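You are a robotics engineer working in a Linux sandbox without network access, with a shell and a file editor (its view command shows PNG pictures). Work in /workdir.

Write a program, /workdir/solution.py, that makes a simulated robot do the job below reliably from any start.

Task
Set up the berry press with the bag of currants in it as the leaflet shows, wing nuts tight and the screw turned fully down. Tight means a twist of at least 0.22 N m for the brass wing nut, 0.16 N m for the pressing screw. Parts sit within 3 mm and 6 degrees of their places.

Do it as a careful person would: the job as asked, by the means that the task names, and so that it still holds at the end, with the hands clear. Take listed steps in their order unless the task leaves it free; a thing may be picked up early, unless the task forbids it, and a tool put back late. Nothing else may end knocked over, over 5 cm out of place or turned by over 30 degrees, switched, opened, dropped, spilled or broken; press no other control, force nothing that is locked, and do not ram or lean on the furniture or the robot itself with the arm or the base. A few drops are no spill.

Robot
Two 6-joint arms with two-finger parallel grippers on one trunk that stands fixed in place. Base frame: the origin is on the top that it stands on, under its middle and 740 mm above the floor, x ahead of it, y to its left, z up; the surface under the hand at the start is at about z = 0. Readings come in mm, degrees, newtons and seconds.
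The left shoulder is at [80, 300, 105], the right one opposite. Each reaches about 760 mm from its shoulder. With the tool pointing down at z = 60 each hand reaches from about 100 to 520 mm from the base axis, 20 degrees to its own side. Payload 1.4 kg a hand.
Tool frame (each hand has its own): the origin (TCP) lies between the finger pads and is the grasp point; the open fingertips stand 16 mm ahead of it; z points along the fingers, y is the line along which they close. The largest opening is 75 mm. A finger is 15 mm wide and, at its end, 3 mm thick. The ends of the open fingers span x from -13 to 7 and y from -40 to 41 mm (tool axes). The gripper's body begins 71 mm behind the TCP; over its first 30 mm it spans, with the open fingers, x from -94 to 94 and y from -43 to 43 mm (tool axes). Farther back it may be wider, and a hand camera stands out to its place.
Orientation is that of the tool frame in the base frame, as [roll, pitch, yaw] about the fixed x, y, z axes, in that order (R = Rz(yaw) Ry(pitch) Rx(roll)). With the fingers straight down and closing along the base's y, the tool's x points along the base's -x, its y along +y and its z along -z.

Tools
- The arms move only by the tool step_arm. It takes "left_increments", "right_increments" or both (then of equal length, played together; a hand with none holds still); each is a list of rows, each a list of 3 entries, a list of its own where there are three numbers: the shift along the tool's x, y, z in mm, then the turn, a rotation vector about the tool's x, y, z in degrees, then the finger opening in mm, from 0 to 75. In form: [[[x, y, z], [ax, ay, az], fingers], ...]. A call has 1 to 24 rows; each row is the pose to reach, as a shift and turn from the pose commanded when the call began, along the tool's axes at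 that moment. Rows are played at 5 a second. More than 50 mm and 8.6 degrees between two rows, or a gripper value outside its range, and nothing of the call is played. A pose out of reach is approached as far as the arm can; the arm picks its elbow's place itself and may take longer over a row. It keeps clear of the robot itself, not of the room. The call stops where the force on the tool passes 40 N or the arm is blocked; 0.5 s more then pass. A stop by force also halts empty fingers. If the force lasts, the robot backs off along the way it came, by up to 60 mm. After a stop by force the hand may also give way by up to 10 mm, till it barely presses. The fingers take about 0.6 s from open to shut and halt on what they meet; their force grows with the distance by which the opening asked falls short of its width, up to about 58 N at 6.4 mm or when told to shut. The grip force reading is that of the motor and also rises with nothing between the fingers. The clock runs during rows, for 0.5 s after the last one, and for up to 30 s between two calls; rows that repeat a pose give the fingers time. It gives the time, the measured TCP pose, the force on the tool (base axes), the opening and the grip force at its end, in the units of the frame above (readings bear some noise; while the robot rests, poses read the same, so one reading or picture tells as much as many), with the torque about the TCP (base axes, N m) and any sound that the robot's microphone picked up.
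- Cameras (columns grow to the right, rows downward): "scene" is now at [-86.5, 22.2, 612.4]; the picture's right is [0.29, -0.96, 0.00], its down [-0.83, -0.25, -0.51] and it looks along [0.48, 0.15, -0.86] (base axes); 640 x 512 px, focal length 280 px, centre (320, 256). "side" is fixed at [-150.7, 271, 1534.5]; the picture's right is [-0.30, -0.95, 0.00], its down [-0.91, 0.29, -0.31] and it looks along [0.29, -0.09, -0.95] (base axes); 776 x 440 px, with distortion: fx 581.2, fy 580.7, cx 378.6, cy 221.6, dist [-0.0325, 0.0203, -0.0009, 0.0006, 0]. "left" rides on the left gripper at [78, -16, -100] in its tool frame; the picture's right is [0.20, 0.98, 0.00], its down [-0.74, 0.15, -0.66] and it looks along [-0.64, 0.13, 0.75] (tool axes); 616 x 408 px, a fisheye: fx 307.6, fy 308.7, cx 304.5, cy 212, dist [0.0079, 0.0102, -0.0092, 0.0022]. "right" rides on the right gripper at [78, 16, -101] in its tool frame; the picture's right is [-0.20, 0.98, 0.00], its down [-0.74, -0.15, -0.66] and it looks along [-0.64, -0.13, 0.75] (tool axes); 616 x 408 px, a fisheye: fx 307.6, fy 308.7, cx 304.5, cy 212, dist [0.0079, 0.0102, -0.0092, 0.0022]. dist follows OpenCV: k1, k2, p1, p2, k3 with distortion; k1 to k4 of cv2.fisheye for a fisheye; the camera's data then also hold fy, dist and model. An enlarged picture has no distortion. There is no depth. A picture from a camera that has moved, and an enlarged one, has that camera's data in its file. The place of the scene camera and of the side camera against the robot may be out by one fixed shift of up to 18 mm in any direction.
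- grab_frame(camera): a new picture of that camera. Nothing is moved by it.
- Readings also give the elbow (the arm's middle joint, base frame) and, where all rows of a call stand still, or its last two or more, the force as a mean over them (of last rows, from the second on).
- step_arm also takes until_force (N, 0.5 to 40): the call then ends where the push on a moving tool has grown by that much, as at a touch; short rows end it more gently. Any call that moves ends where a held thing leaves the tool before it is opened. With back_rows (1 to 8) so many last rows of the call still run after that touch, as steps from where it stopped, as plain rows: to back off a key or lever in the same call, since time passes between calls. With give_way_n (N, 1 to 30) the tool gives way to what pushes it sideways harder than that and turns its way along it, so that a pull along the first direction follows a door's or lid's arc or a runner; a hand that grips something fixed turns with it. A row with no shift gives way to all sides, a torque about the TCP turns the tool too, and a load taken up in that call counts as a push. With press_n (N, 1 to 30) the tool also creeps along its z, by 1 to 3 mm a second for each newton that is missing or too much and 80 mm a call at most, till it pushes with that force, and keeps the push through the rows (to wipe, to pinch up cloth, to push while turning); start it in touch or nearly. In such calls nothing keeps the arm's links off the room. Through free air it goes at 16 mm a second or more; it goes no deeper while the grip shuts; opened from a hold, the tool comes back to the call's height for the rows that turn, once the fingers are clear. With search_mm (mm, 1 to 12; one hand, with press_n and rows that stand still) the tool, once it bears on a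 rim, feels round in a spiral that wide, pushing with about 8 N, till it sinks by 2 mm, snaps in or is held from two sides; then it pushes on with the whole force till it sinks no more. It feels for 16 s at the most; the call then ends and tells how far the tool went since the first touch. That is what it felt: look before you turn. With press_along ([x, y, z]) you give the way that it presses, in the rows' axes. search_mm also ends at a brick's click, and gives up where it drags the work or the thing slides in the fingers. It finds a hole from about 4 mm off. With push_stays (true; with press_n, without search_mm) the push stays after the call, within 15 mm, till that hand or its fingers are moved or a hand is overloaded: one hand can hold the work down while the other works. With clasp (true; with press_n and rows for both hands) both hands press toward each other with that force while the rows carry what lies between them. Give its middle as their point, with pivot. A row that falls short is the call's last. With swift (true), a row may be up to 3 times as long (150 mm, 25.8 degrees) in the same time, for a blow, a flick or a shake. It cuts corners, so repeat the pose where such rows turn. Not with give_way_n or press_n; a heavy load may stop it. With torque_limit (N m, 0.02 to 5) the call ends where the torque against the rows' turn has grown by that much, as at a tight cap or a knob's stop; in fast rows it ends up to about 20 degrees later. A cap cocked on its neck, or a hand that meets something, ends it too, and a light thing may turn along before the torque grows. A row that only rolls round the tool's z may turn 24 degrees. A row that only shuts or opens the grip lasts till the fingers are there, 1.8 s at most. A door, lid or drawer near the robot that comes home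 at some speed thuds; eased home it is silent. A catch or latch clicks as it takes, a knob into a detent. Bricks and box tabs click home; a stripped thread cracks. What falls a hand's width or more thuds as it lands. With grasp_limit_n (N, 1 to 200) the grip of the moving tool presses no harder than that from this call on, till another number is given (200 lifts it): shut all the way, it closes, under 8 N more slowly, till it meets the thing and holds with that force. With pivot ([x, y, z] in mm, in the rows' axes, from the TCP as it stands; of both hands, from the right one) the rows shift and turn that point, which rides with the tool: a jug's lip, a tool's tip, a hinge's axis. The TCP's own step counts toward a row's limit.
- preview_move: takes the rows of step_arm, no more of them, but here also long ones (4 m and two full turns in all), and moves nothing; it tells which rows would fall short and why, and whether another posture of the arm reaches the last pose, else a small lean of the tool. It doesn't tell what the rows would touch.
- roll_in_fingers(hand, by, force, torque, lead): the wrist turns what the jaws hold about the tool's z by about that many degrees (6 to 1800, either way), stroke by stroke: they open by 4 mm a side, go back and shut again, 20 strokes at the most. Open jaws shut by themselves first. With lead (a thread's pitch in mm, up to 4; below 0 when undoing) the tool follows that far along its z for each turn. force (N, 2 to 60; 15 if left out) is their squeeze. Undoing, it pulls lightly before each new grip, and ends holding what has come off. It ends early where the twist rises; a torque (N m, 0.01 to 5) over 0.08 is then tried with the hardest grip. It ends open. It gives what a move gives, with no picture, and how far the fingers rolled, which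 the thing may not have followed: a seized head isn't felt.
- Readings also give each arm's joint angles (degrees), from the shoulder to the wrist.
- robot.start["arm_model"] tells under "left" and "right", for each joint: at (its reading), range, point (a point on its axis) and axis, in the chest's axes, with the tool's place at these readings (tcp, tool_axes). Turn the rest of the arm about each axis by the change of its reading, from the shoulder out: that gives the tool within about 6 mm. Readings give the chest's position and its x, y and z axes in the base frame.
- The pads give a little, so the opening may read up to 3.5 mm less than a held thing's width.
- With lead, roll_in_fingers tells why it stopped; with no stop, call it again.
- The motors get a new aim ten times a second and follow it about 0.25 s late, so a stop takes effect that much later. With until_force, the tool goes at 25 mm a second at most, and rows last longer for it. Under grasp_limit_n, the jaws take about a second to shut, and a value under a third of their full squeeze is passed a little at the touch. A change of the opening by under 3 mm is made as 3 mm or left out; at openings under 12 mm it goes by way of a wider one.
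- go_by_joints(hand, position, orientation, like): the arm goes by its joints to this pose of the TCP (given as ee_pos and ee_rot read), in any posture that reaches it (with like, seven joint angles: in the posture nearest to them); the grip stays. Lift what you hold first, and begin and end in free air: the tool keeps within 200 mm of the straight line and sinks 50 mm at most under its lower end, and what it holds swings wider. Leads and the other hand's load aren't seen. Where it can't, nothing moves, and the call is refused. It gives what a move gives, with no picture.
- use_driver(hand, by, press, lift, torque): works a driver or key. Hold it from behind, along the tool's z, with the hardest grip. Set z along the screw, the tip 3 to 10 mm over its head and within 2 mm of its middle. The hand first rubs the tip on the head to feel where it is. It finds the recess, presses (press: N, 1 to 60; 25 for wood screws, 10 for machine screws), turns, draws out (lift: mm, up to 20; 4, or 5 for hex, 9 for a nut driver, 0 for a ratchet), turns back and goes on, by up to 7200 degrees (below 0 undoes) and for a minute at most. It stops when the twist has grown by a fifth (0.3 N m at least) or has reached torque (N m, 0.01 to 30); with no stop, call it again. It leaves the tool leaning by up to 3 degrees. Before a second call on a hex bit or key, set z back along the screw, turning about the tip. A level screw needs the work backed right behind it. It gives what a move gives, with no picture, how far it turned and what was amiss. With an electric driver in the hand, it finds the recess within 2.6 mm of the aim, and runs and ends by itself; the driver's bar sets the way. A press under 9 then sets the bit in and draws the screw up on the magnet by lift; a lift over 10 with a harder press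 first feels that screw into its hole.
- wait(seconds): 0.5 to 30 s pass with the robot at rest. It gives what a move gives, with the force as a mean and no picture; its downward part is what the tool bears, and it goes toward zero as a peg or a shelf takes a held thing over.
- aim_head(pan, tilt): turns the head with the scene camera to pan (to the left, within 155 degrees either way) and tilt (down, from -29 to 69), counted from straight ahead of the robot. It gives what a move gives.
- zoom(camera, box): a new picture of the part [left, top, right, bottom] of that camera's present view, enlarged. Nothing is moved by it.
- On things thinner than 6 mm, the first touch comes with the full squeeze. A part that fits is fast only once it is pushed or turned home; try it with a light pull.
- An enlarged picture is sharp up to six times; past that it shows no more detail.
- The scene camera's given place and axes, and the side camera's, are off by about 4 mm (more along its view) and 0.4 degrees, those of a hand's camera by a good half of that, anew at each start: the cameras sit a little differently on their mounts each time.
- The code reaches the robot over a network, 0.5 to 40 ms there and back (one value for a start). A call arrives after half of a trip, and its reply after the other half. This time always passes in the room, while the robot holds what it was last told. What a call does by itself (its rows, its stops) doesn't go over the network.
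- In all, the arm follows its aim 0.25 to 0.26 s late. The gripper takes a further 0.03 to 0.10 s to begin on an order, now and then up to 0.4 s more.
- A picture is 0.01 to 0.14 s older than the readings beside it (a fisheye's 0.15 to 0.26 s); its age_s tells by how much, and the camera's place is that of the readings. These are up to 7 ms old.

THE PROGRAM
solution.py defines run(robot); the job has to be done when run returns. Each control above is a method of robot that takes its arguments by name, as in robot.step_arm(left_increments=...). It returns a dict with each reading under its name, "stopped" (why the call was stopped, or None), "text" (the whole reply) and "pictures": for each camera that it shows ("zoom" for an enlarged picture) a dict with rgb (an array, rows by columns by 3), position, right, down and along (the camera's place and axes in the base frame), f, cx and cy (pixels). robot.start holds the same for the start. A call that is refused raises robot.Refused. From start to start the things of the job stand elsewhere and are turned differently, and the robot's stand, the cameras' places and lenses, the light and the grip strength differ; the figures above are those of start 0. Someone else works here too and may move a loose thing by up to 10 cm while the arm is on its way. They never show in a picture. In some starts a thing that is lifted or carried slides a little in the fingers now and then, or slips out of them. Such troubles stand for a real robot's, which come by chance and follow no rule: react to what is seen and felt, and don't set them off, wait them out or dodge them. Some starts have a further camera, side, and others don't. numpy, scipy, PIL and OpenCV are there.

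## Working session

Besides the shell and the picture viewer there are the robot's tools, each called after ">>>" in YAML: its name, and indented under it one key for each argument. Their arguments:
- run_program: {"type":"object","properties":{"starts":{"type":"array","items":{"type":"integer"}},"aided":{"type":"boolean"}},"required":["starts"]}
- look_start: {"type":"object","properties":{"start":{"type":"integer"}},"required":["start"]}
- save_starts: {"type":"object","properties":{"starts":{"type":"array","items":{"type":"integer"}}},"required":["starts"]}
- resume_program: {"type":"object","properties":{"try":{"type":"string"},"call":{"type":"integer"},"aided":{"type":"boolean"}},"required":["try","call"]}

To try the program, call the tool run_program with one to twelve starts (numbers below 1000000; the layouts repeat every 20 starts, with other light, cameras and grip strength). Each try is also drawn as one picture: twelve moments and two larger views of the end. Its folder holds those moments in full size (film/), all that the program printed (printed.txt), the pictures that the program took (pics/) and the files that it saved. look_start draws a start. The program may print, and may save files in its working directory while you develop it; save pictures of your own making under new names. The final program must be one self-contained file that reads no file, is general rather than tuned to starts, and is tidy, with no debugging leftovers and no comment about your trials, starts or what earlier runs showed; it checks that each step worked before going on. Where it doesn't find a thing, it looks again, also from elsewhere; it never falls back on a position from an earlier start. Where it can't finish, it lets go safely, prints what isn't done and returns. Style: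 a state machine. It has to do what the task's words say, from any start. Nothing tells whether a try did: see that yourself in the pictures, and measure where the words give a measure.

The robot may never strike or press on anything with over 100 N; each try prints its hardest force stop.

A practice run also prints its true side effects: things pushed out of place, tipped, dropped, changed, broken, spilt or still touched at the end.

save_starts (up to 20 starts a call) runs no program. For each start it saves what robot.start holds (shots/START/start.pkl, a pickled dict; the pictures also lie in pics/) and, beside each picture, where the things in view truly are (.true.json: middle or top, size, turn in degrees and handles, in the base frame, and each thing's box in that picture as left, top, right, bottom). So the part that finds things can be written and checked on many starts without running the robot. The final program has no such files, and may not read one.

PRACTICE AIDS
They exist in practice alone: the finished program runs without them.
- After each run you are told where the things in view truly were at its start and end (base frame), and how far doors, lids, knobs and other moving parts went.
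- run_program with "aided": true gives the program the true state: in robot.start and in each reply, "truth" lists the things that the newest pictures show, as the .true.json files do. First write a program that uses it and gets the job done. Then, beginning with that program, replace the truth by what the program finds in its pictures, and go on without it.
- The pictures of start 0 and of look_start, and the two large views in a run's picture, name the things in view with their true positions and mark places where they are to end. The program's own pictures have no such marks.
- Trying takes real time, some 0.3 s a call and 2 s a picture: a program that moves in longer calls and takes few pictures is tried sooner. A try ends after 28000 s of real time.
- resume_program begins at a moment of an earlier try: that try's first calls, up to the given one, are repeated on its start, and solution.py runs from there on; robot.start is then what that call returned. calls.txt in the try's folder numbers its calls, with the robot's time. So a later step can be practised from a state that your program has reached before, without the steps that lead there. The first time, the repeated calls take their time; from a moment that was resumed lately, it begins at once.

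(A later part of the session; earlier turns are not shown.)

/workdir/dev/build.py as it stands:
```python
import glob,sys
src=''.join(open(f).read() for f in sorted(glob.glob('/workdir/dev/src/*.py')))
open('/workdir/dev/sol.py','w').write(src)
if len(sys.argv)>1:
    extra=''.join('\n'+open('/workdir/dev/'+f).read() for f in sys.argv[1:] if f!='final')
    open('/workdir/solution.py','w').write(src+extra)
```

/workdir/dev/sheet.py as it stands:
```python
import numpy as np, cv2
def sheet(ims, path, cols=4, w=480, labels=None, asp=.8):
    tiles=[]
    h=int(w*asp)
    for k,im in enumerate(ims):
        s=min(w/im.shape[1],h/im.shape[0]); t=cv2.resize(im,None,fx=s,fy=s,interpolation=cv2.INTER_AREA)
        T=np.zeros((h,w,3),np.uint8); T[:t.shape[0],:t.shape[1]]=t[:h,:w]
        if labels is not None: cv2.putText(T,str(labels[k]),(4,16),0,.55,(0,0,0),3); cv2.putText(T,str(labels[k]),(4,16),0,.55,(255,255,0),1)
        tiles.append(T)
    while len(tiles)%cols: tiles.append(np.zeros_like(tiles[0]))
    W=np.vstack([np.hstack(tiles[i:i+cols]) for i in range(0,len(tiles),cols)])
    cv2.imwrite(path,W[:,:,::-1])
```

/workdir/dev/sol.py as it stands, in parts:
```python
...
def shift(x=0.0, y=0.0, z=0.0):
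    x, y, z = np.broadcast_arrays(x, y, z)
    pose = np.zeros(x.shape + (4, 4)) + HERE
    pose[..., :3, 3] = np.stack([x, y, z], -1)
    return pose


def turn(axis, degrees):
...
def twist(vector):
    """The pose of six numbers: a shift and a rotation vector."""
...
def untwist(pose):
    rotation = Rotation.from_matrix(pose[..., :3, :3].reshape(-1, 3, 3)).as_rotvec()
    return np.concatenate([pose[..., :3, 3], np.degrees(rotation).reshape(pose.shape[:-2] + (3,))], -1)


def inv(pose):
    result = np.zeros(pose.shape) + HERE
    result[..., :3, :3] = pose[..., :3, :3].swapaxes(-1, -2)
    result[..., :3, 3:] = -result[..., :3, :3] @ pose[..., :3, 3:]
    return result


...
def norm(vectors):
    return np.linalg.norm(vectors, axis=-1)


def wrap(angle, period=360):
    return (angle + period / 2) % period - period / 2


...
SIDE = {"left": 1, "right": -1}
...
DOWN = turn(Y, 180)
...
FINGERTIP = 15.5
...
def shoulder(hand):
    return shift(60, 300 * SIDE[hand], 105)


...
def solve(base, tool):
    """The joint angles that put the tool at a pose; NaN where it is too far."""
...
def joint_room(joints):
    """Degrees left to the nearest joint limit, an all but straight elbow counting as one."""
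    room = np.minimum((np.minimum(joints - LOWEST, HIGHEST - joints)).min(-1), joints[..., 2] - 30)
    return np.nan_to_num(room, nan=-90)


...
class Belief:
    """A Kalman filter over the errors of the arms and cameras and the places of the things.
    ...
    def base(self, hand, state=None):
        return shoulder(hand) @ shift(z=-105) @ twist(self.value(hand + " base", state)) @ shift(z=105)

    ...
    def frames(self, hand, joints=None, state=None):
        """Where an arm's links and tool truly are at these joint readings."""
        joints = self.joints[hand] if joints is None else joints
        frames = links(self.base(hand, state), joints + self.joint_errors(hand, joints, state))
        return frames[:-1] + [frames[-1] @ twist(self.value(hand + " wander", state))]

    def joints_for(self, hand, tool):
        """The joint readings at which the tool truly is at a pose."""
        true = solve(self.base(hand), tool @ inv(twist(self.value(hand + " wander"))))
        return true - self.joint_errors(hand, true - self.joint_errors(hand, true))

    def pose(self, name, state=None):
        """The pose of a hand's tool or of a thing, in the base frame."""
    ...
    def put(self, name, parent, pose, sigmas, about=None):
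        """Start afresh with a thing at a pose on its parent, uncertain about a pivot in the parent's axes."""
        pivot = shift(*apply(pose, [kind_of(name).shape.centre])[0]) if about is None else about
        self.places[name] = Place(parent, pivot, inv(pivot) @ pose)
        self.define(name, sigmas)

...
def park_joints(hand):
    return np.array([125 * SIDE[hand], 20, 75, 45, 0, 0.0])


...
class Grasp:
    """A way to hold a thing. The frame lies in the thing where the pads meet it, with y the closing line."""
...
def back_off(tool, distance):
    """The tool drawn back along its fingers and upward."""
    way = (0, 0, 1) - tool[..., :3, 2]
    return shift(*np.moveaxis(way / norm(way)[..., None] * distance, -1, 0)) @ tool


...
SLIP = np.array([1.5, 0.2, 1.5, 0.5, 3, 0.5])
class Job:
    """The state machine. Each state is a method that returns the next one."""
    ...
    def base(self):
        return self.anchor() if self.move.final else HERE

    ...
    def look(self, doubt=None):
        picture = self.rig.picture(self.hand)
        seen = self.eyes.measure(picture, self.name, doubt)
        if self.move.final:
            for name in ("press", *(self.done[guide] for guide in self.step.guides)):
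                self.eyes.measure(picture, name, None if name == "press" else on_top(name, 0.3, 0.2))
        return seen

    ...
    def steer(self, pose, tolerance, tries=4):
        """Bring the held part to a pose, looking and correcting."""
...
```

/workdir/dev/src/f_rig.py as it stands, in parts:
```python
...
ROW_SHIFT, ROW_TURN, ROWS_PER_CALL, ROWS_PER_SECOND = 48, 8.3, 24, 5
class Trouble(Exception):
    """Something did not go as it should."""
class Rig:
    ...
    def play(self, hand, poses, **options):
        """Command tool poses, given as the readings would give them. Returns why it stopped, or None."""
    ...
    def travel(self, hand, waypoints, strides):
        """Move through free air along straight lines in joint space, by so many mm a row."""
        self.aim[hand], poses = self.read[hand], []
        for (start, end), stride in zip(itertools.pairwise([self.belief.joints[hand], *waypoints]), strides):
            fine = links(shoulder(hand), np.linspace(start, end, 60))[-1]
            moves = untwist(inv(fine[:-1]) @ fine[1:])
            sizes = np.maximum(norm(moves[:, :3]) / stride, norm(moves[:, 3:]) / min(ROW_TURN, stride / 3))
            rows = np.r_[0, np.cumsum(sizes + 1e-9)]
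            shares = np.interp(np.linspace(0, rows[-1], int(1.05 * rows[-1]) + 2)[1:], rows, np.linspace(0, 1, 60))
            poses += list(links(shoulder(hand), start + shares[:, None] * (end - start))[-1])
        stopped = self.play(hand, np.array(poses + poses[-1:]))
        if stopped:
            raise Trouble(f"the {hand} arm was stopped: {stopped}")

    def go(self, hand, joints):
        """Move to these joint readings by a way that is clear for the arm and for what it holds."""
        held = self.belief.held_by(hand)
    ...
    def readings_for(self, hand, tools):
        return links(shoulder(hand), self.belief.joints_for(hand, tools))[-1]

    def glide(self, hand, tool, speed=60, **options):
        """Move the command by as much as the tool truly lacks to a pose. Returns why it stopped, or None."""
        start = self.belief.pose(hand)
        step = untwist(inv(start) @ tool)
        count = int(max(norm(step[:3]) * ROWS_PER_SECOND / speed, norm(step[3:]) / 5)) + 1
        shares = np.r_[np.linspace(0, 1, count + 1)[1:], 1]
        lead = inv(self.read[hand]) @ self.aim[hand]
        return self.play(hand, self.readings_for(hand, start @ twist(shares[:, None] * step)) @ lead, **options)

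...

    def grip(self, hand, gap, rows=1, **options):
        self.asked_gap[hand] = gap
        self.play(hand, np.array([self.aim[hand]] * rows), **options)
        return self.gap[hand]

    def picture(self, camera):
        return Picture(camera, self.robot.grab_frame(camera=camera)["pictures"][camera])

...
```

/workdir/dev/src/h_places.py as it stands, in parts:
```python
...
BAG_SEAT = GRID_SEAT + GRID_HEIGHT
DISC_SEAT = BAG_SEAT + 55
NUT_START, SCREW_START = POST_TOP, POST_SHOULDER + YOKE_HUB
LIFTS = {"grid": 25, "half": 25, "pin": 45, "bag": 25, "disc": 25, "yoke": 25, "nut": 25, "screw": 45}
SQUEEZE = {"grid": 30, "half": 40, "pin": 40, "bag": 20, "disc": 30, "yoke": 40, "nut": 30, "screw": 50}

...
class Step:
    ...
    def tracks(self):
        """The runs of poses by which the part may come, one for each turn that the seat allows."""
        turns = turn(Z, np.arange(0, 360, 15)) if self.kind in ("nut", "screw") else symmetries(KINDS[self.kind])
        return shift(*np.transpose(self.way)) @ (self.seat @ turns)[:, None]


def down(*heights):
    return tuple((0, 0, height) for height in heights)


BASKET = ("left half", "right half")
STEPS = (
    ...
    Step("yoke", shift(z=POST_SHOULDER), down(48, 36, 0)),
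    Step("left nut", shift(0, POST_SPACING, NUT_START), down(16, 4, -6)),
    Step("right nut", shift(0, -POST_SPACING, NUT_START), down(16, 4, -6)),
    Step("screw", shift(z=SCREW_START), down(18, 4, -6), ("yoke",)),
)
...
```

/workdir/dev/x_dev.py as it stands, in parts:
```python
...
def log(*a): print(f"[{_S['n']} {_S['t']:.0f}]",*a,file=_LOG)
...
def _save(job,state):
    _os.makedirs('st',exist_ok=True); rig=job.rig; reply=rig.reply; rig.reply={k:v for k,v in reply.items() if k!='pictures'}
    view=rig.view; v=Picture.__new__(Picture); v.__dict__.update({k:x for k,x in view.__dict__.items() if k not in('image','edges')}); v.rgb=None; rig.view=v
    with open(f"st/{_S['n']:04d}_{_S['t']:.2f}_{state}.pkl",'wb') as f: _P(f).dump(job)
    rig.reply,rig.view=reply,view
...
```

View /workdir/m.png

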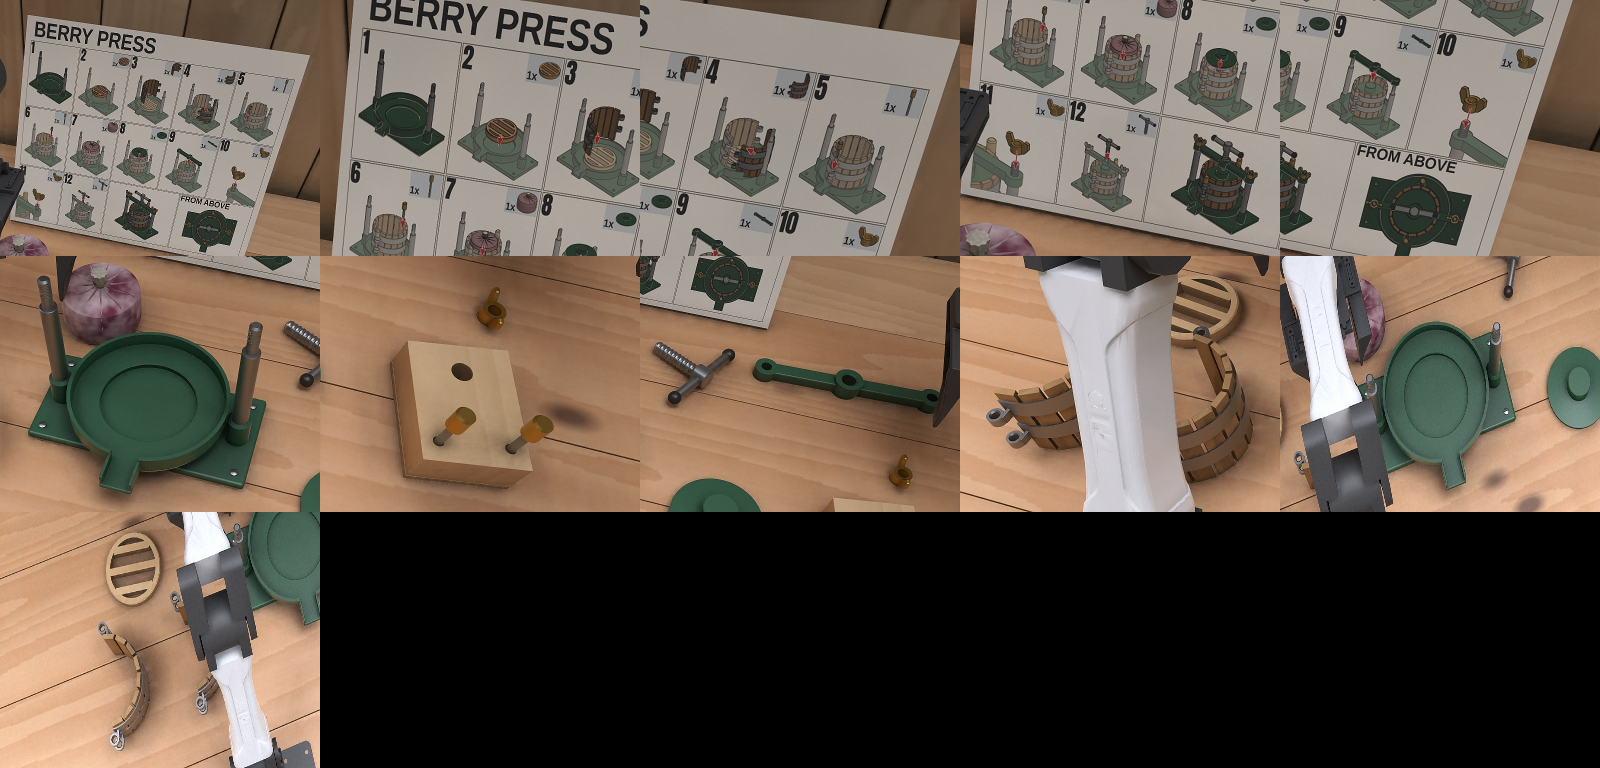

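```bash
cd /workdir/dev; export OMP_NUM_THREADS=1; cat > t10.py <<'E'
from offl import *
def longest(ok,step):
    if ok.all(): return 360
    r=np.roll(ok,-np.argmin(ok)); best=c=0
    for v in r:
        c=c+1 if v else 0; best=max(best,c)
    return max(best-1,0)*step
b=Belief(); b.joints={h:park_joints(h) for h in SIDE}
az=np.arange(0,360,4)
def rng(x,y,z,lean,w=21):
    g=Grasp(shift(z=2),lean,w,40); best=0
    for h in SIDE:
        q=b.joints_for(h,shift(x,y,z)@turn(Z,az)@g.tool); ok=joint_room(q)>2
        ok=ok&np.r_[True,abs(np.diff(np.nan_to_num(q),axis=0)).max(1)<40]
        best=max(best,longest(ok,4))
    return best
leans=(-24,-12,0,8,16,24,32,40,48,56)
print(leans)
for nm,dy,zs in(('nut',(0,),(176,158)),('screw',(0,),(231,195))):
  for x in(300,350):
    for y in ((0,50,100,150,250,350) if nm=='nut' else (0,50,150,250)):
        print(nm,x,y,*[[rng(x,y,z,l) for l in leans] for z in zs])
E
python3 t10.py
```

```text
(-24, -12, 0, 8, 16, 24, 32, 40, 48, 56)
nut 300 0 [16, 0, 0, 0, 72, 112, 128, 132, 136, 136] [20, 8, 0, 0, 108, 132, 140, 140, 144, 140]
nut 300 50 [20, 4, 0, 0, 100, 124, 132, 136, 140, 136] [28, 16, 0, 72, 132, 140, 148, 148, 144, 140]
nut 300 100 [20, 8, 0, 0, 116, 128, 136, 136, 136, 132] [32, 24, 0, 124, 144, 148, 148, 144, 144, 136]
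nut 300 150 [20, 8, 0, 48, 120, 132, 136, 136, 132, 128] [28, 24, 0, 140, 152, 152, 148, 144, 140, 136]
nut 300 250 [20, 0, 0, 64, 120, 128, 128, 128, 124, 120] [32, 24, 0, 144, 148, 144, 144, 136, 132, 124]
nut 300 350 [20, 0, 0, 64, 120, 128, 128, 128, 124, 120] [32, 24, 0, 144, 148, 144, 144, 136, 132, 124]
nut 350 0 [8, 0, 0, 0, 0, 96, 116, 128, 132, 136] [16, 0, 0, 0, 68, 116, 132, 136, 140, 140]
nut 350 50 [16, 0, 0, 0, 72, 112, 128, 136, 136, 136] [20, 8, 0, 0, 112, 132, 140, 144, 144, 144]
nut 350 100 [20, 4, 0, 0, 100, 124, 132, 136, 140, 136] [24, 16, 0, 52, 132, 140, 148, 148, 144, 140]
nut 350 150 [20, 4, 0, 0, 112, 128, 136, 136, 136, 136] [28, 20, 0, 108, 140, 148, 148, 144, 144, 140]
nut 350 250 [24, 4, 0, 36, 116, 132, 132, 136, 132, 132] [32, 24, 0, 132, 148, 148, 148, 148, 140, 136]
nut 350 350 [24, 4, 0, 36, 116, 132, 132, 136, 132, 132] [32, 24, 0, 132, 148, 148, 148, 148, 140, 136]
screw 300 0 [0, 0, 0, 0, 0, 20, 84, 104, 116, 120] [8, 0, 0, 0, 0, 92, 116, 124, 128, 132]
screw 300 50 [0, 0, 0, 0, 0, 52, 92, 108, 116, 120] [12, 0, 0, 0, 52, 108, 120, 124, 132, 132]
screw 300 150 [0, 0, 0, 0, 0, 64, 92, 104, 112, 112] [12, 0, 0, 0, 80, 112, 120, 124, 124, 120]
screw 300 250 [0, 0, 0, 0, 0, 56, 84, 96, 100, 100] [8, 0, 0, 0, 80, 104, 112, 116, 112, 112]
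screw 350 0 [0, 0, 0, 0, 0, 0, 72, 100, 116, 124] [4, 0, 0, 0, 0, 68, 108, 116, 124, 132]
screw 350 50 [0, 0, 0, 0, 0, 24, 88, 104, 116, 120] [8, 0, 0, 0, 0, 92, 112, 124, 128, 132]
screw 350 150 [0, 0, 0, 0, 0, 60, 92, 108, 116, 120] [12, 0, 0, 0, 68, 108, 120, 128, 128, 128]
screw 350 250 [0, 0, 0, 0, 0, 60, 92, 108, 108, 116] [12, 0, 0, 0, 80, 112, 124, 124, 124, 124]
```

```bash
cd /workdir/dev; python3 - <<'E'
import re
p='src/f_rig.py'; s=open(p).read()
a=s.index('    def glide('); b=s.index('    def grip(')
s=s[:a]+'''    def settle(self, hand, share):
        """In free air, where the tool has come to rest tells something of where its command aims."""
        self.aim[hand] = self.aim[hand] @ twist(share * untwist(inv(self.aim[hand]) @ self.read[hand]))

    def line(self, hand, end, speed, **options):
        """Move the aim in a straight line. Returns why it stopped, or None."""
        step = untwist(inv(self.aim[hand]) @ end)
        count = int(max(norm(step[:3]) * ROWS_PER_SECOND / speed, norm(step[3:]) / 5)) + 1
        shares = np.r_[np.linspace(0, 1, count + 1)[1:], 1]
        return self.play(hand, self.aim[hand] @ twist(shares[:, None] * step), **options)

    def glide(self, hand, tool, speed=60):
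        """Bring the tool to a pose close by, through free air."""
        stopped = self.line(hand, self.readings_for(hand, tool), speed)
        if stopped:
            raise Trouble(f"the {hand} arm was stopped: {stopped}")
        self.settle(hand, 0.45)

    def nudge(self, hand, offset, speed=30, **options):
        """Shift the aim, whatever the tool touches. Returns why it stopped, or None."""
        return self.line(hand, shift(*offset) @ self.aim[hand], speed, **options)

    def relax(self, hand):
        """Stop pushing: take the aim back to where the tool is."""
        if norm(self.aim[hand][:3, 3] - self.read[hand][:3, 3]) > 1.5:
            self.line(hand, self.read[hand], 30)

'''+s[b:]
s=s.replace('''            raise Trouble(f"the {hand} arm was stopped: {stopped}")

    def go(''','''            raise Trouble(f"the {hand} arm was stopped: {stopped}")
        self.settle(hand, 0.75)

    def go(''')
open(p,'w').write(s)
p='src/h_places.py'; s=open(p).read()
s=s.replace("DISC_SEAT = BAG_SEAT + 55","DISC_SEAT = BAG_SEAT + 52")
s=s.replace('''        return shift(*np.transpose(self.way)) @ (self.seat @ turns)[:, None]''','''        way = np.array([(*point, 0)[:4] for point in self.way]).T
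        return shift(*way[:3]) @ (self.seat @ turns)[:, None] @ turn(Z, way[3])''')
s=s.replace('''BASKET = (''','''THREADING = down(16, 4, 0) + tuple((0, 0, 0, -angle) for angle in (30, 60, 90))
BASKET = (''')
s=s.replace("down(16, 4, -6)","THREADING").replace("down(18, 4, -6)","THREADING")
s=s.replace('SQUEEZE = {"grid": 30, "half": 40, "pin": 40, "bag": 20, "disc": 30, "yoke": 40, "nut": 30, "screw": 50}','SQUEEZE = {"grid": 60, "half": 60, "pin": 60, "bag": 20, "disc": 60, "yoke": 60, "nut": 60, "screw": 60}')
open(p,'w').write(s)
E
cat > x_exp.py <<'E'
def tru(s,word):
    s.rig.picture('scene')
    log('   TRUTH',[(t['centre'],t.get('yaw'),t.get('tilt'),{k:v for k,v in t.items() if k not in('name','centre','yaw','tilt','size','box','top')}) for t in _S.get('truth',[]) if word in t['name']])
def swing(s,centre,deg,dz=0,step=4,**o):
    r=s.rig; h=s.hand; n=int(abs(deg)/step)+1; k=np.r_[np.arange(1,n+1)/n,1]
    true=s.belief.frames(h,solve(shoulder(h),r.aim[h]))[-1]; c=shift(*centre)
    return r.play(h,r.readings_for(h,shift(z=dz*k)@c@turn(Z,deg*k)@inv(c)@true),**o)
def expfit(s):
    r=s.rig; b=s.belief; h=s.hand; tr=s.move.track
    s.steer(tr[1],.8,6); tru(s,'nut')
    for k in range(4):
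        r.nudge(h,(0,0,-2),10); s.look(SLIP/3); tru(s,'nut')
    c=(s.base()@tr[1])[:3,3]
    for k in range(4):
        swing(s,c,-25); s.look(SLIP/3); tru(s,'nut')
    _save(s,'expb')
    r.relax(h); r.grip(h,40); r.glide(h,back_off(b.pose(h),30)); r.picture(h); tru(s,'nut')
    _save(s,'expc')
Job.fit=expfit
E
echo '{"draw":1,"stop":11,"states":["calibrate","plan","approach","grasp","carry","fit","release","hunt","search"]}' > cfg.json; python3 build.py x_dev.py x_exp.py
```

```text
(no output)
```

>>> resume_program:
  try: "009_start7"
  call: 268
  aided: true

```text
start 7: the program ran to its end; ended at 358 s after 52 calls; force stops 0; side effects: none; picture: runs/012_start7/film.png
truly, at the start (base frame, mm): wooden drain grid middle [501.0, -200.0, 8.0], turned 142.0 degrees; stave basket half middle [180.0, -154.0, 45.0], turned 121.0 degrees; stave basket half middle [262.0, 71.0, 45.0], turned 80.0 degrees; brass-headed pin middle [272.0, -610.0, 47.0], turned -99.0 degrees; brass-headed pin middle [263.0, -666.0, 47.0], turned -99.0 degrees; tied bag of currants middle [484.0, 195.0, 37.0], turned -147.0 degrees; green pressing disc middle [200.0, -389.0, 14.0], turned 31.0 degrees; green yoke middle [497.0, -670.0, 9.0], turned 135.0 degrees; brass wing nut middle [378.0, -465.0, 11.0], turned -103.0 degrees; brass wing nut middle [550.0, -373.0, 11.0], turned -142.0 degrees; pressing screw middle [96.0, -614.0, 10.0], turned -101.0 degrees; pin holder middle [305.0, -644.0, 20.0], turned -99.0 degrees; must basin middle [690.0, 230.0, 43.0], turned -90.0 degrees
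truly, at the end (base frame, mm): wooden drain grid middle [350.0, -250.0, 38.0], turned -91.0 degrees; stave basket half middle [352.0, -277.0, 81.0], turned 93.0 degrees; stave basket half middle [349.0, -224.0, 81.0], turned -88.0 degrees; brass-headed pin middle [278.0, -253.0, 94.0], turned -45.0 degrees; brass-headed pin middle [422.0, -247.0, 94.0], turned -47.0 degrees; tied bag of currants middle [355.0, -250.0, 83.0], turned -175.0 degrees; green pressing disc middle [350.0, -251.0, 112.0], turned 108.0 degrees; green yoke middle [349.0, -250.0, 153.0], turned -90.0 degrees; brass wing nut middle [378.0, -465.0, 11.0], turned -103.0 degrees; brass wing nut middle [350.0, -150.0, 180.0], turned 157.0 degrees; pressing screw middle [96.0, -614.0, 10.0], turned -101.0 degrees; berry press leaflet middle [708.0, -271.0, 133.0], turned -89.0 degrees
done ['grid', 'left half', 'right half', 'front pin', 'back pin', 'bag', 'disc', 'yoke'] sim 358 wall 70 calls 320
```

```bash
cd /workdir/dev; W=260 ./lg 012_start7 268 330 'see . press'
```

```text
[268 323] resumed /workdir/runs/009_start7/st/0268_322.90_plan.pkl 0.2414213562373159
[268 323] == plan | left nut yoke wall 0
[268 323] == approach | left nut nut 1 right lean 32 w21 cost 2.8 final True wall 1
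[269 326] >r 8r 100.1 -223.9 99.1 | 15.3 -0.5 26.2 g39 @ 533.9 -386.3 53.2 F -4.5 1.2 0.3 M 0.03 0.00 0.03 gap 39.4 0.1 
[270 326] see r nut 1 OK q0.75 n145 inn 2.3 0.5 -0.5 -0.5 -0.2 -0.5 | at 550.3 -372.3 0.0
[270 326] == grasp | left nut nut 1 wall 4
[271 327] >r 4r 2.9 1.7 23.7 | 0.1 -0.2 0.7 g39 @ 540.7 -379.4 33.5 F 0.9 -0.3 2.3 M 0.03 0.06 0.05 gap 39.4 0.0 
[272 327] see r nut 1 OK q0.70 n157 inn 1.6 0.4 -0.5 0.0 0.2 -0.1 | at 550.6 -371.9 0.0
[273 329] >r 4r 3.8 0.6 16.7 | 0.1 0.0 0.1 g39 @ 543.6 -373.7 16.7 F -3.4 0.3 0.9 M 0.03 0.08 0.06 gap 39.4 0.0 
[274 329] see r nut 1 OK q0.72 n163 inn 0.7 -0.3 -0.3 -0.7 -0.2 0.0 | at 550.8 -371.8 0.0
[275 330] >r 2r 0.1 -0.9 0.2 | 0.2 -0.0 -0.0 g39 @ 543.8 -375.0 16.9 F -4.6 0.7 0.4 M 0.04 -0.01 0.02 gap 39.4 0.0 
[276 331] >r 3r 0.0 0.0 -0.0 g0 grasp_limit_n=60 @ 545.3 -375.5 16.9 F -5.7 1.2 1.0 M 0.00 -0.02 0.02 gap 19.8 55.9 
[277 332] >r 4r -12.8 0.6 -21.5 g0 @ 543.8 -375.9 37.9 F 1.2 0.3 -2.7 M 0.01 -0.05 0.02 gap 19.8 55.9 
[278 332] see r nut 1 OK q0.70 n130 inn 0.3 -0.0 0.2 0.1 0.0 0.2 | at 549.7 -372.6 21.0
[278 332] == carry | left nut nut 1 wall 14
[279 336] >r 18r -51.0 295.8 -159.2 | -19.1 0.4 -32.5 g0 @ 346.4 -157.8 210.8 F 1.0 -0.4 1.3 M 0.00 0.00 0.01 gap 19.8 55.9 
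[280 336] see r nut 1 OK q0.76 n129 inn 1.1 1.1 -0.5 0.8 0.0 -0.4 | press -0.3 103.3 192.2 -0.3 -0.4 74.1
[281 338] >r 3r 7.8 -1.0 8.6 | -0.7 0.1 -0.5 g0 @ 345.7 -160.8 197.7 F 3.0 0.6 1.3 M -0.02 0.00 -0.02 gap 19.8 56.0 
[282 338] see r nut 1 OK q0.77 n137 inn -2.1 0.8 0.7 0.6 0.0 0.4 | press -1.4 99.0 178.7 -0.2 0.8 75.2
[283 339] >r 2r -1.0 -1.2 -0.0 | 0.4 -0.3 0.0 g0 @ 348.1 -160.7 197.0 F 2.2 1.2 1.4 M -0.03 0.02 -0.02 gap 19.8 55.3 
[284 339] see r nut 1 OK q0.77 n135 inn -0.6 0.7 0.7 0.3 0.6 0.1 | press 0.4 99.5 178.5 -0.3 0.7 75.1
[285 340] >r 2r -0.2 0.0 -0.5 | 0.1 -0.6 0.0 g0 @ 347.7 -160.8 197.9 F 2.5 0.7 1.2 M -0.05 0.05 0.01 gap 19.8 55.8 
[286 340] see r nut 1 OK q0.75 n138 inn -0.4 0.5 -0.3 0.6 -0.3 -0.2 | press -0.1 99.6 179.2 -0.0 -0.0 75.0
[287 341] >r 2r -0.6 -0.0 -0.4 | 0.0 0.1 -0.0 g0 @ 347.6 -160.8 197.8 F 2.0 0.8 1.8 M -0.08 0.02 -0.03 gap 19.8 56.0 
[288 341] see r nut 1 OK q0.74 n135 inn -0.3 0.2 0.1 0.3 -0.1 -0.0 | press -0.3 99.6 179.1 0.0 -0.0 75.0
[289 342] >r 2r -0.4 -0.1 -0.3 | 0.0 0.1 -0.0 g0 @ 348.3 -160.2 198.7 F -1.8 -0.6 -1.9 M -0.06 0.01 -0.01 gap 19.8 55.7 
[290 342] see r nut 1 OK q0.78 n135 inn -0.7 0.2 0.0 0.8 0.3 -0.2 | press 0.4 100.1 179.8 -0.2 0.1 74.9
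[291 342] TRUTH [([378.0, -465.0, 11.0], -103.0, 0, {'foot_top_z': [0.0, 22.0]}), ([349.0, -152.0, 192.0], -104.0, 1, {'foot_top_z': [181.0, 203.0]})]
[292 343] >r 3r 1.0 -0.0 1.7 g0 @ 347.9 -160.4 197.7 F 1.6 0.3 1.0 M -0.01 0.00 -0.02 gap 19.8 56.4 
[293 343] see r nut 1 OK q0.77 n136 inn -0.3 -0.0 0.1 0.4 -0.1 -0.2 | press -0.1 99.9 179.3 0.1 0.1 74.9
[294 343] TRUTH [([378.0, -465.0, 11.0], -103.0, 0, {'foot_top_z': [0.0, 22.0]}), ([349.0, -152.0, 191.0], -104.0, 1, {'foot_top_z': [180.0, 202.0]})]
[295 344] >r 2r 1.0 -0.0 1.7 g0 @ 347.8 -160.5 195.8 F 3.0 0.9 1.8 M -0.04 0.00 0.00 gap 19.8 56.2 
[296 344] see r nut 1 OK q0.75 n134 inn -1.0 0.3 0.9 0.4 -0.1 0.1 | press -0.2 99.8 177.7 0.2 0.1 74.9
[297 344] TRUTH [([378.0, -465.0, 11.0], -103.0, 0, {'foot_top_z': [0.0, 22.0]}), ([349.0, -152.0, 189.0], -104.0, 0, {'foot_top_z': [178.0, 200.0]})]
[298 345] >r 2r 1.0 -0.0 1.7 g0 @ 347.9 -160.7 194.1 F 2.5 0.0 1.3 M -0.10 0.05 -0.02 gap 19.8 56.0 
[299 345] see r nut 1 OK q0.78 n139 inn -0.4 0.1 0.2 0.3 0.1 -0.2 | press 0.0 99.5 176.1 0.2 0.1 74.8
[300 345] TRUTH [([378.0, -465.0, 11.0], -103.0, 0, {'foot_top_z': [0.0, 22.0]}), ([349.0, -152.0, 188.0], -104.0, 1, {'foot_top_z': [176.0, 199.0]})]
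[301 346] >r 2r 1.0 -0.0 1.7 g0 @ 348.3 -159.5 192.8 F -2.2 -1.3 -1.0 M 0.01 0.01 0.00 gap 19.8 55.7 
[302 346] see r nut 1 OK q0.76 n140 inn -0.3 0.0 0.3 0.3 0.6 -0.0 | press 0.3 100.6 174.9 0.2 0.4 75.0
[303 346] TRUTH [([378.0, -465.0, 11.0], -103.0, 0, {'foot_top_z': [0.0, 22.0]}), ([350.0, -151.0, 186.0], -104.0, 1, {'foot_top_z': [175.0, 198.0]})]
[304 348] >r 8r -0.6 2.6 0.3 | 13.5 -0.2 21.2 g0 @ 345.9 -157.4 193.4 F 1.0 0.4 -0.1 M -0.06 -0.02 0.06 gap 19.8 55.6 
[305 348] see r nut 1 OK q0.73 n128 inn -2.1 -0.5 0.2 -0.2 -0.8 0.4 | press -0.3 100.6 175.2 0.8 -0.2 50.6
[306 348] TRUTH [([378.0, -465.0, 11.0], -103.0, 0, {'foot_top_z': [0.0, 22.0]}), ([349.0, -151.0, 187.0], -129.0, 1, {'foot_top_z': [175.0, 198.0]})]
[307 350] >r 8r -0.7 2.8 0.0 | 13.5 -0.3 21.2 g0 @ 345.1 -154.6 193.3 F -0.4 -0.4 -1.2 M 0.04 -0.04 0.05 gap 19.8 56.5 
[308 350] see r nut 1 OK q0.76 n130 inn -0.1 -1.1 0.1 0.2 0.1 0.8 | press -0.1 100.7 175.1 0.9 -0.1 25.9
[309 350] TRUTH [([378.0, -465.0, 11.0], -103.0, 0, {'foot_top_z': [0.0, 22.0]}), ([350.0, -151.0, 187.0], -154.0, 0, {'foot_top_z': [175.0, 198.0]})]
[310 353] >r 8r -0.7 2.9 -0.2 | 13.5 -0.3 21.0 g0 @ 344.8 -151.7 194.1 F -1.3 -2.1 -1.9 M 0.06 -0.02 0.05 gap 19.8 56.7 
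[311 353] see r nut 1 OK q0.81 n129 inn -0.4 -1.5 0.3 0.1 1.0 0.3 | press -1.1 101.1 175.8 1.3 0.3 0.9
[312 353] TRUTH [([378.0, -465.0, 11.0], -103.0, 0, {'foot_top_z': [0.0, 22.0]}), ([349.0, -151.0, 187.0], -179.0, 1, {'foot_top_z': [175.0, 198.0]})]
[313 355] >r 8r -0.9 2.9 -0.2 | 13.4 -0.3 20.9 g0 @ 346.0 -149.3 194.5 F -3.2 -2.4 -3.4 M 0.00 -0.05 0.04 gap 19.8 56.1 
[314 355] see r nut 1 OK q0.74 n130 inn 1.2 -1.8 -0.0 -0.2 -0.2 0.0 | press -1.2 101.5 176.1 1.7 0.0 -24.2
[315 355] TRUTH [([378.0, -465.0, 11.0], -103.0, 0, {'foot_top_z': [0.0, 22.0]}), ([349.0, -150.0, 186.0], 156.0, 0, {'foot_top_z': [175.0, 198.0]})]
[316 356] >r 2r -1.9 2.2 -1.3 | -0.7 -0.1 -0.1 g0 @ 346.8 -148.1 195.9 F -0.6 -0.7 -2.3 M -0.02 -0.01 -0.04 gap 19.8 56.3 
[317 357] >r 1r 0.0 0.0 0.0 g40 @ 346.8 -148.1 195.8 F -0.3 -0.5 -0.1 M 0.00 0.01 -0.02 gap 39.7 0.1 
[318 358] >r 4r -9.5 0.7 -29.6 | -0.2 -0.0 -0.1 g40 @ 339.4 -144.0 226.4 F -2.0 -3.1 -3.7 M -0.02 0.00 0.03 gap 39.7 0.1 
[320 358] TRUTH [([378.0, -465.0, 11.0], -103.0, 0, {'foot_top_z': [0.0, 22.0]}), ([350.0, -150.0, 180.0], 157.0, 0, {'foot_top_z': [169.0, 191.0]})]
```

```bash
cd /workdir/dev; cat >> x_exp.py <<'E'
def circle(s,g,c,rad,a0,deg,z0,z1,speed=60,**o):
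    r=s.rig; h=s.hand; n=int(abs(np.radians(deg))*rad*5/speed)+1; k=np.r_[np.arange(1,n+1)/n,1]; a=np.radians(a0+deg*k)
    return r.play(h,r.readings_for(h,shift(c[0]+rad*np.cos(a),c[1]+rad*np.sin(a),z0+(z1-z0)*k)@g),**o)
def stirrer(az,lean):
    R=turn(Z,az)@turn(Y,-lean)@DOWN
    return R@shift(-5,0,-FINGERTIP)
def exp(s):
    r=s.rig; b=s.belief; h=s.hand
    c=(b.pose('press')@shift(0,100))[:3,3]; sh=shoulder(h)[:3,3]; az=np.degrees(np.arctan2(*(c-sh)[1::-1]))
    b.put(s.name,'press',shift(0,100,169)@turn(Z,157),(.3,.3,2,1,1,5)); s.look()
    g=stirrer(az,24); log('tool',untwist(g)); a0=157+90; rad=18
    p=lambda z:shift(c[0]+rad*np.cos(np.radians(a0)),c[1]+rad*np.sin(np.radians(a0)),z)@g
    r.grip(h,0,grasp_limit_n=10)
    r.glide(h,p(200)); s.look(); r.glide(h,p(181)); s.look(); tru(s,'nut')
    for k in range(8):
        circle(s,g,c,rad,a0,-180,181-k*.7,181-(k+1)*.7); a0-=180
        log('err',(r.read[h]-r.aim[h])[:3,3]); r.picture(h); tru(s,'nut')
    _save(s,'expd')
E
sed -i "s/log('   TRUTH',.*/log('   TRUTH',[(t['centre'],t.get('yaw'),t.get('tilt')) for t in _S.get('truth',[]) if word in t['name'] and t['centre'][2]>60])/" x_exp.py
echo '{"draw":1,"stop":11,"state":"exp","states":["calibrate","plan","approach","grasp","carry","fit","release","hunt","search"]}' > cfg.json; python3 build.py x_dev.py x_exp.py
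```

```text
(no output)
```

>>> resume_program:
  try: "012_start7"
  call: 320
  aided: true

```text
start 7: the program ran to its end; ended at 380 s after 31 calls; force stops 0; side effects: berry nut is still touched; picture: runs/013_start7/film.png
truly, at the start (base frame, mm): wooden drain grid middle [501.0, -200.0, 8.0], turned 142.0 degrees; stave basket half middle [180.0, -154.0, 45.0], turned 121.0 degrees; stave basket half middle [262.0, 71.0, 45.0], turned 80.0 degrees; brass-headed pin middle [272.0, -610.0, 47.0], turned -99.0 degrees; brass-headed pin middle [263.0, -666.0, 47.0], turned -99.0 degrees; tied bag of currants middle [484.0, 195.0, 37.0], turned -147.0 degrees; green pressing disc middle [200.0, -389.0, 14.0], turned 31.0 degrees; green yoke middle [497.0, -670.0, 9.0], turned 135.0 degrees; brass wing nut middle [378.0, -465.0, 11.0], turned -103.0 degrees; brass wing nut middle [550.0, -373.0, 11.0], turned -142.0 degrees; pressing screw middle [96.0, -614.0, 10.0], turned -101.0 degrees; pin holder middle [305.0, -644.0, 20.0], turned -99.0 degrees; must basin middle [690.0, 230.0, 43.0], turned -90.0 degrees
truly, at the end (base frame, mm): wooden drain grid middle [350.0, -250.0, 38.0], turned -91.0 degrees; stave basket half middle [352.0, -277.0, 81.0], turned 93.0 degrees; stave basket half middle [349.0, -224.0, 81.0], turned -88.0 degrees; brass-headed pin middle [278.0, -253.0, 94.0], turned -45.0 degrees; brass-headed pin middle [422.0, -247.0, 94.0], turned -47.0 degrees; tied bag of currants middle [355.0, -250.0, 83.0], turned -175.0 degrees; green pressing disc middle [350.0, -251.0, 112.0], turned 108.0 degrees; green yoke middle [349.0, -250.0, 153.0], turned -90.0 degrees; brass wing nut middle [378.0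, -465.0, 11.0], turned -103.0 degrees; brass wing nut middle [350.0, -150.0, 179.0], turned -43.0 degrees; pressing screw middle [96.0, -614.0, 10.0], turned -101.0 degrees; berry press leaflet middle [708.0, -271.0, 133.0], turned -89.0 degrees
done ['grid', 'left half', 'right half', 'front pin', 'back pin', 'bag', 'disc', 'yoke'] sim 380 wall 37 calls 351
```

```bash
cd /workdir/dev; W=260 ./lg 013_start7 268 400 'see . press'
```

```text
[320 358] resumed /workdir/runs/012_start7/st/0320_358.40_expc.pkl 0.7071067811866079
[321 358] see r nut 1 OK q0.80 n155 inn -0.4 -1.0 -1.1 0.2 -0.1 0.3 | press 0.0 100.1 168.2 0.2 0.2 157.2
[321 358] tool [ -1.5 -0.8 16.2 -37.2 152. 7.9]
[322 362] >r 1r -0.0 -0.0 0.0 g0 grasp_limit_n=10 @ 339.7 -144.3 225.9 F -0.8 0.0 0.2 M 0.02 0.02 0.01 gap 0.0 0.1 
[323 364] >r 12r -4.6 -20.8 16.5 | -24.4 9.2 -45.6 g0 @ 343.8 -168.7 215.4 F 0.3 1.3 0.0 M -0.01 0.01 -0.03 gap 0.0 0.0 
[324 364] see r nut 1 OK q0.81 n127 inn -0.5 0.6 0.5 -0.6 -0.6 -0.4 | press 0.0 100.0 168.5 0.5 0.1 157.1
[325 366] >r 3r 8.3 -0.9 17.3 | -0.1 0.0 -0.0 g0 @ 341.4 -170.3 195.1 F 3.0 2.2 1.8 M -0.06 -0.01 -0.07 gap 0.0 0.1 
[326 366] see r nut 1 OK q0.80 n85 inn 0.6 0.4 0.6 -0.1 -0.5 -0.2 | press -0.1 100.1 168.6 0.7 0.1 157.0
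[327 366] TRUTH [([350.0, -150.0, 180.0], 157.0, 0)]
[328 368] >r 6r -25.0 24.3 11.0 | -0.0 -0.2 -0.2 g0 @ 340.8 -148.9 195.6 F -8.0 -4.5 6.0 M -0.05 -0.06 -0.03 gap 0.0 0.1 
[328 368] err [-15.2 -12.5 0.6]
[330 368] TRUTH [([350.0, -150.0, 179.0], 137.0, 0)]
[331 369] >r 6r 25.2 -23.6 -10.0 | 0.0 0.1 0.0 g0 @ 339.9 -167.6 194.7 F 2.2 0.9 3.2 M 0.02 0.08 0.01 gap 0.0 0.0 
[331 369] err [-1.9 1.8 0.5]
[333 369] TRUTH [([350.0, -150.0, 179.0], 140.0, 0)]
[334 371] >r 6r -24.5 23.8 11.3 | 0.1 -0.1 0.0 g0 @ 341.3 -142.7 192.9 F -5.2 -2.7 2.9 M 0.06 -0.07 -0.01 gap 0.0 0.0 
[334 371] err [-14.6 -6.4 -0.6]
[336 371] TRUTH [([350.0, -150.0, 179.0], 72.0, 0)]
[337 373] >r 6r 25.1 -23.7 -10.0 | -0.0 0.1 0.0 g0 @ 340.0 -163.2 195.3 F 1.8 2.8 2.9 M 0.07 0.08 0.01 gap 0.0 0.1 
[337 373] err [-1.7 6.1 2.6]
[339 373] TRUTH [([350.0, -150.0, 179.0], 75.0, 0)]
[340 374] >r 6r -24.5 23.8 11.3 | 0.1 -0.1 -0.0 g0 @ 350.6 -137.5 191.7 F -4.0 -1.9 -1.8 M 0.00 -0.07 -0.04 gap 0.0 0.1 
[340 374] err [-5.2 -1.3 -0.3]
[342 374] TRUTH [([350.0, -150.0, 179.0], 50.0, 0)]
[343 376] >r 6r 25.1 -23.8 -10.0 | -0.0 0.1 0.0 g0 @ 349.6 -161.3 195.1 F 3.2 2.1 4.4 M 0.06 -0.06 -0.03 gap 0.0 0.1 
[343 376] err [7.9 8. 3.8]
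[345 376] TRUTH [([350.0, -150.0, 179.0], -27.0, 0)]
[346 378] >r 6r -24.5 23.8 11.2 | 0.1 -0.1 -0.0 g0 @ 344.7 -147.5 194.5 F -4.5 -2.7 13.6 M -0.12 0.08 0.00 gap 0.0 0.1 
[346 378] err [-11.1 -11.3 3.9]
[348 378] TRUTH [([350.0, -150.0, 179.0], -43.0, 0)]
[349 380] >r 6r 25.1 -23.8 -10.0 | -0.0 0.1 0.0 g0 @ 346.3 -157.0 193.4 F 1.8 2.3 3.9 M 0.07 0.05 0.02 gap 0.0 0.1 
[349 380] err [ 4.6 12.3 3.5]
[351 380] TRUTH [([350.0, -150.0, 179.0], -43.0, 0)]
```

```bash
cd /workdir/dev; cat >> x_exp.py <<'E'
def swing2(s,centre,g,a0,a1,z0,z1,step=8,**o):
    r=s.rig; h=s.hand; n=int(abs(a1-a0)/step)+1; k=np.r_[np.arange(1,n+1)/n,1]
    return r.play(h,r.readings_for(h,shift(centre[0],centre[1],z0+(z1-z0)*k)@turn(Z,a0+(a1-a0)*k)@g),**o)
def arc(s,c,g,z):
    az=np.arange(-180,360,4); ok=joint_room(s.belief.joints_for(s.hand,shift(c[0],c[1],z)@turn(Z,az)@g))>4
    e=np.flatnonzero(np.diff(np.r_[0,ok,0])).reshape(-1,2); i,j=e[np.argmax(e[:,1]-e[:,0])]; return az[j-1],az[i]
def exp(s):
    r=s.rig; b=s.belief; h=s.hand
    c=(b.pose('press')@shift(0,100))[:3,3]
    b.put(s.name,'press',shift(0,100,169)@turn(Z,157),(.3,.3,2,1,1,5)); s.look()
    g=Grasp(shift(z=4),32,21,54).tool; z=169; hi,lo=arc(s,c,g,z); log('arc',hi,lo)
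    r.grip(h,54); r.glide(h,shift(c[0],c[1],z+25)@turn(Z,hi)@g); s.look(); r.glide(h,shift(c[0],c[1],z)@turn(Z,hi)@g); s.look()
    for k in range(24):
        r.grip(h,0,grasp_limit_n=40)
        st=swing2(s,c,g,hi,lo,z,z-.7,torque_limit=.17)
        if st: break
        r.grip(h,54); swing2(s,c,g,lo,hi,z,z); r.settle(h,.45)
        s.look((0,0,1,0,0,0)) if 0 else None
        r.picture(h); tru(s,'nut'); z=[t['centre'][2]-11 for t in _S['truth'] if 'nut' in t['name'] and t['centre'][2]>60][0]
        r.glide(h,shift(c[0],c[1],z)@turn(Z,hi)@g)
    r.picture(h); tru(s,'nut'); _save(s,'expe')
E
python3 build.py x_dev.py x_exp.py
```

```text
(no output)
```

>>> resume_program:
  try: "012_start7"
  call: 320
  aided: true

```text
start 7: the program ran to its end; ended at 372 s after 11 calls; force stops 0; side effects: berry nut is still touched; picture: runs/014_start7/film.png
truly, at the start (base frame, mm): wooden drain grid middle [501.0, -200.0, 8.0], turned 142.0 degrees; stave basket half middle [180.0, -154.0, 45.0], turned 121.0 degrees; stave basket half middle [262.0, 71.0, 45.0], turned 80.0 degrees; brass-headed pin middle [272.0, -610.0, 47.0], turned -99.0 degrees; brass-headed pin middle [263.0, -666.0, 47.0], turned -99.0 degrees; tied bag of currants middle [484.0, 195.0, 37.0], turned -147.0 degrees; green pressing disc middle [200.0, -389.0, 14.0], turned 31.0 degrees; green yoke middle [497.0, -670.0, 9.0], turned 135.0 degrees; brass wing nut middle [378.0, -465.0, 11.0], turned -103.0 degrees; brass wing nut middle [550.0, -373.0, 11.0], turned -142.0 degrees; pressing screw middle [96.0, -614.0, 10.0], turned -101.0 degrees; pin holder middle [305.0, -644.0, 20.0], turned -99.0 degrees; must basin middle [690.0, 230.0, 43.0], turned -90.0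 degrees
truly, at the end (base frame, mm): wooden drain grid middle [350.0, -250.0, 38.0], turned -91.0 degrees; stave basket half middle [352.0, -277.0, 81.0], turned 93.0 degrees; stave basket half middle [349.0, -224.0, 81.0], turned -88.0 degrees; brass-headed pin middle [278.0, -253.0, 94.0], turned -45.0 degrees; brass-headed pin middle [422.0, -247.0, 94.0], turned -47.0 degrees; tied bag of currants middle [355.0, -250.0, 83.0], turned -175.0 degrees; green pressing disc middle [350.0, -251.0, 112.0], turned 108.0 degrees; green yoke middle [349.0, -250.0, 153.0], turned -90.0 degrees; brass wing nut middle [378.0, -465.0, 11.0], turned -103.0 degrees; brass wing nut middle [350.0, -150.0, 179.0], turned 21.0 degrees; pressing screw middle [96.0, -614.0, 10.0], turned -101.0 degrees; berry press leaflet middle [708.0, -271.0, 133.0], turned -89.0 degrees
done ['grid', 'left half', 'right half', 'front pin', 'back pin', 'bag', 'disc', 'yoke'] sim 372 wall 17 calls 331
```

```bash
cd /workdir/dev; W=260 ./lg 014_start7 268 600 'see . press|> grab|g54 @' | head -70
```

```text
[320 358] resumed /workdir/runs/012_start7/st/0320_358.40_expc.pkl 0.7071067811866079
[321 358] see r nut 1 OK q0.79 n154 inn -0.7 -1.0 -1.1 0.1 -0.2 0.2 | press 0.0 100.1 168.3 0.2 0.1 157.2
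[321 358] arc 92 -40
[322 360] >r 1r -0.0 -0.0 0.0 g54 @ 339.7 -144.1 226.2 F -1.0 -0.4 0.2 M 0.01 -0.04 -0.01 gap 53.8 0.1 
[323 365] >r 24r -5.7 -10.2 17.8 | -62.7 3.1 -98.3 g54 @ 347.9 -158.9 213.4 F -3.4 -0.7 -3.5 M 0.06 0.03 0.00 gap 53.8 0.0 
[324 366] >r 1r 0.0 0.0 0.0 g54 @ 347.9 -159.0 213.5 F -3.0 -0.4 -2.3 M 0.04 -0.01 0.00 gap 53.8 0.1 
[325 366] see r nut 1 OK q0.76 n189 inn 0.2 -0.2 0.3 0.1 -0.6 1.1 | press -0.0 100.1 168.5 0.4 0.3 157.3
[326 368] >r 4r 13.1 -1.4 20.5 | -0.2 -0.1 -0.2 g54 @ 347.9 -160.6 189.8 F 4.0 0.8 1.9 M -0.03 0.04 -0.04 gap 53.8 0.1 
[327 368] see r nut 1 OK q0.76 n202 inn -0.7 1.0 0.6 0.6 -0.8 0.9 | press -0.2 100.0 168.6 0.7 0.5 157.4
[328 369] >r 1r 0.0 -0.0 0.0 g0 grasp_limit_n=40 @ 353.6 -161.7 190.2 F 4.7 -1.2 3.0 M 0.00 0.15 0.02 gap 28.5 36.1 
[329 372] >r 18r -10.5 2.0 5.8 | 70.6 -3.4 111.5 g0 torque_limit=0.17 @ 345.0 -151.6 190.3 F -1.2 -0.6 0.7 M 0.03 0.03 0.08 gap 18.2 36.1 STOP 13 (right hand): the held thing left the tool; the commanded pose is now the measured one 
[331 372] TRUTH [([350.0, -150.0, 179.0], 21.0, 0)]
```

```bash
cd /workdir/dev; cat >> x_exp.py <<'E'
def nut_truth(s):
    s.rig.picture(s.hand); t=[t for t in _S['truth'] if 'nut' in t['name'] and t['centre'][2]>60][0]; log('TRUTH',t['centre'],t['yaw'],t['tilt']); return t['centre'][2]-11,t['yaw']
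def exp(s):
    r=s.rig; b=s.belief; h=s.hand
    c=(b.pose('press')@shift(0,100))[:3,3]
    b.put(s.name,'press',shift(0,100,169)@turn(Z,157),(.3,.3,2,1,1,5)); s.look()
    g=Grasp(shift(z=4),32,21,54).tool; z=169; hi,lo=arc(s,c,g,z); log('arc',hi,lo); az=hi
    r.grip(h,54); r.glide(h,shift(c[0],c[1],z+25)@turn(Z,hi)@g); s.look(); r.glide(h,shift(c[0],c[1],z)@turn(Z,hi)@g); s.look()
    for k in range(40):
        z,w=nut_truth(s)
        a=next(a for a in range(hi,lo,-2) if abs(wrap(a-w,180))<20 or abs(wrap(a-w,180))>80)
        swing2(s,c,g,az,a,z,z); r.settle(h,.45)
        r.grip(h,0,grasp_limit_n=40)
        _save(s,'expe')
        st=swing2(s,c,g,a,lo,z,z-.7,torque_limit=.17); az=lo
        if st: break
        r.grip(h,54)
    nut_truth(s); _save(s,'expe')
E
python3 build.py x_dev.py x_exp.py
```

```text
(no output)
```

>>> resume_program:
  try: "012_start7"
  call: 320
  aided: true

```text
start 7: the program ran to its end; ended at 596 s after 127 calls; force stops 0; side effects: berry nut is still touched; picture: runs/015_start7/film.png
truly, at the start (base frame, mm): wooden drain grid middle [501.0, -200.0, 8.0], turned 142.0 degrees; stave basket half middle [180.0, -154.0, 45.0], turned 121.0 degrees; stave basket half middle [262.0, 71.0, 45.0], turned 80.0 degrees; brass-headed pin middle [272.0, -610.0, 47.0], turned -99.0 degrees; brass-headed pin middle [263.0, -666.0, 47.0], turned -99.0 degrees; tied bag of currants middle [484.0, 195.0, 37.0], turned -147.0 degrees; green pressing disc middle [200.0, -389.0, 14.0], turned 31.0 degrees; green yoke middle [497.0, -670.0, 9.0], turned 135.0 degrees; brass wing nut middle [378.0, -465.0, 11.0], turned -103.0 degrees; brass wing nut middle [550.0, -373.0, 11.0], turned -142.0 degrees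; pressing screw middle [96.0, -614.0, 10.0], turned -101.0 degrees; pin holder middle [305.0, -644.0, 20.0], turned -99.0 degrees; must basin middle [690.0, 230.0, 43.0], turned -90.0 degrees
truly, at the end (base frame, mm): wooden drain grid middle [350.0, -250.0, 38.0], turned -91.0 degrees; stave basket half middle [352.0, -277.0, 81.0], turned 93.0 degrees; stave basket half middle [349.0, -224.0, 81.0], turned -88.0 degrees; brass-headed pin middle [278.0, -253.0, 94.0], turned -45.0 degrees; brass-headed pin middle [422.0, -247.0, 94.0], turned -47.0 degrees; tied bag of currants middle [355.0, -250.0, 83.0], turned -175.0 degrees; green pressing disc middle [350.0, -251.0, 112.0], turned 108.0 degrees; green yoke middle [349.0, -250.0, 153.0], turned -90.0 degrees; brass wing nut middle [378.0, -465.0, 11.0], turned -103.0 degrees; brass wing nut middle [350.0, -150.0, 169.0], turned 151.0 degrees; pressing screw middle [96.0, -614.0, 10.0], turned -101.0 degrees; berry press leaflet middle [708.0, -271.0, 133.0], turned -89.0 degrees
done ['grid', 'left half', 'right half', 'front pin', 'back pin', 'bag', 'disc', 'yoke'] sim 596 wall 296 calls 447
```

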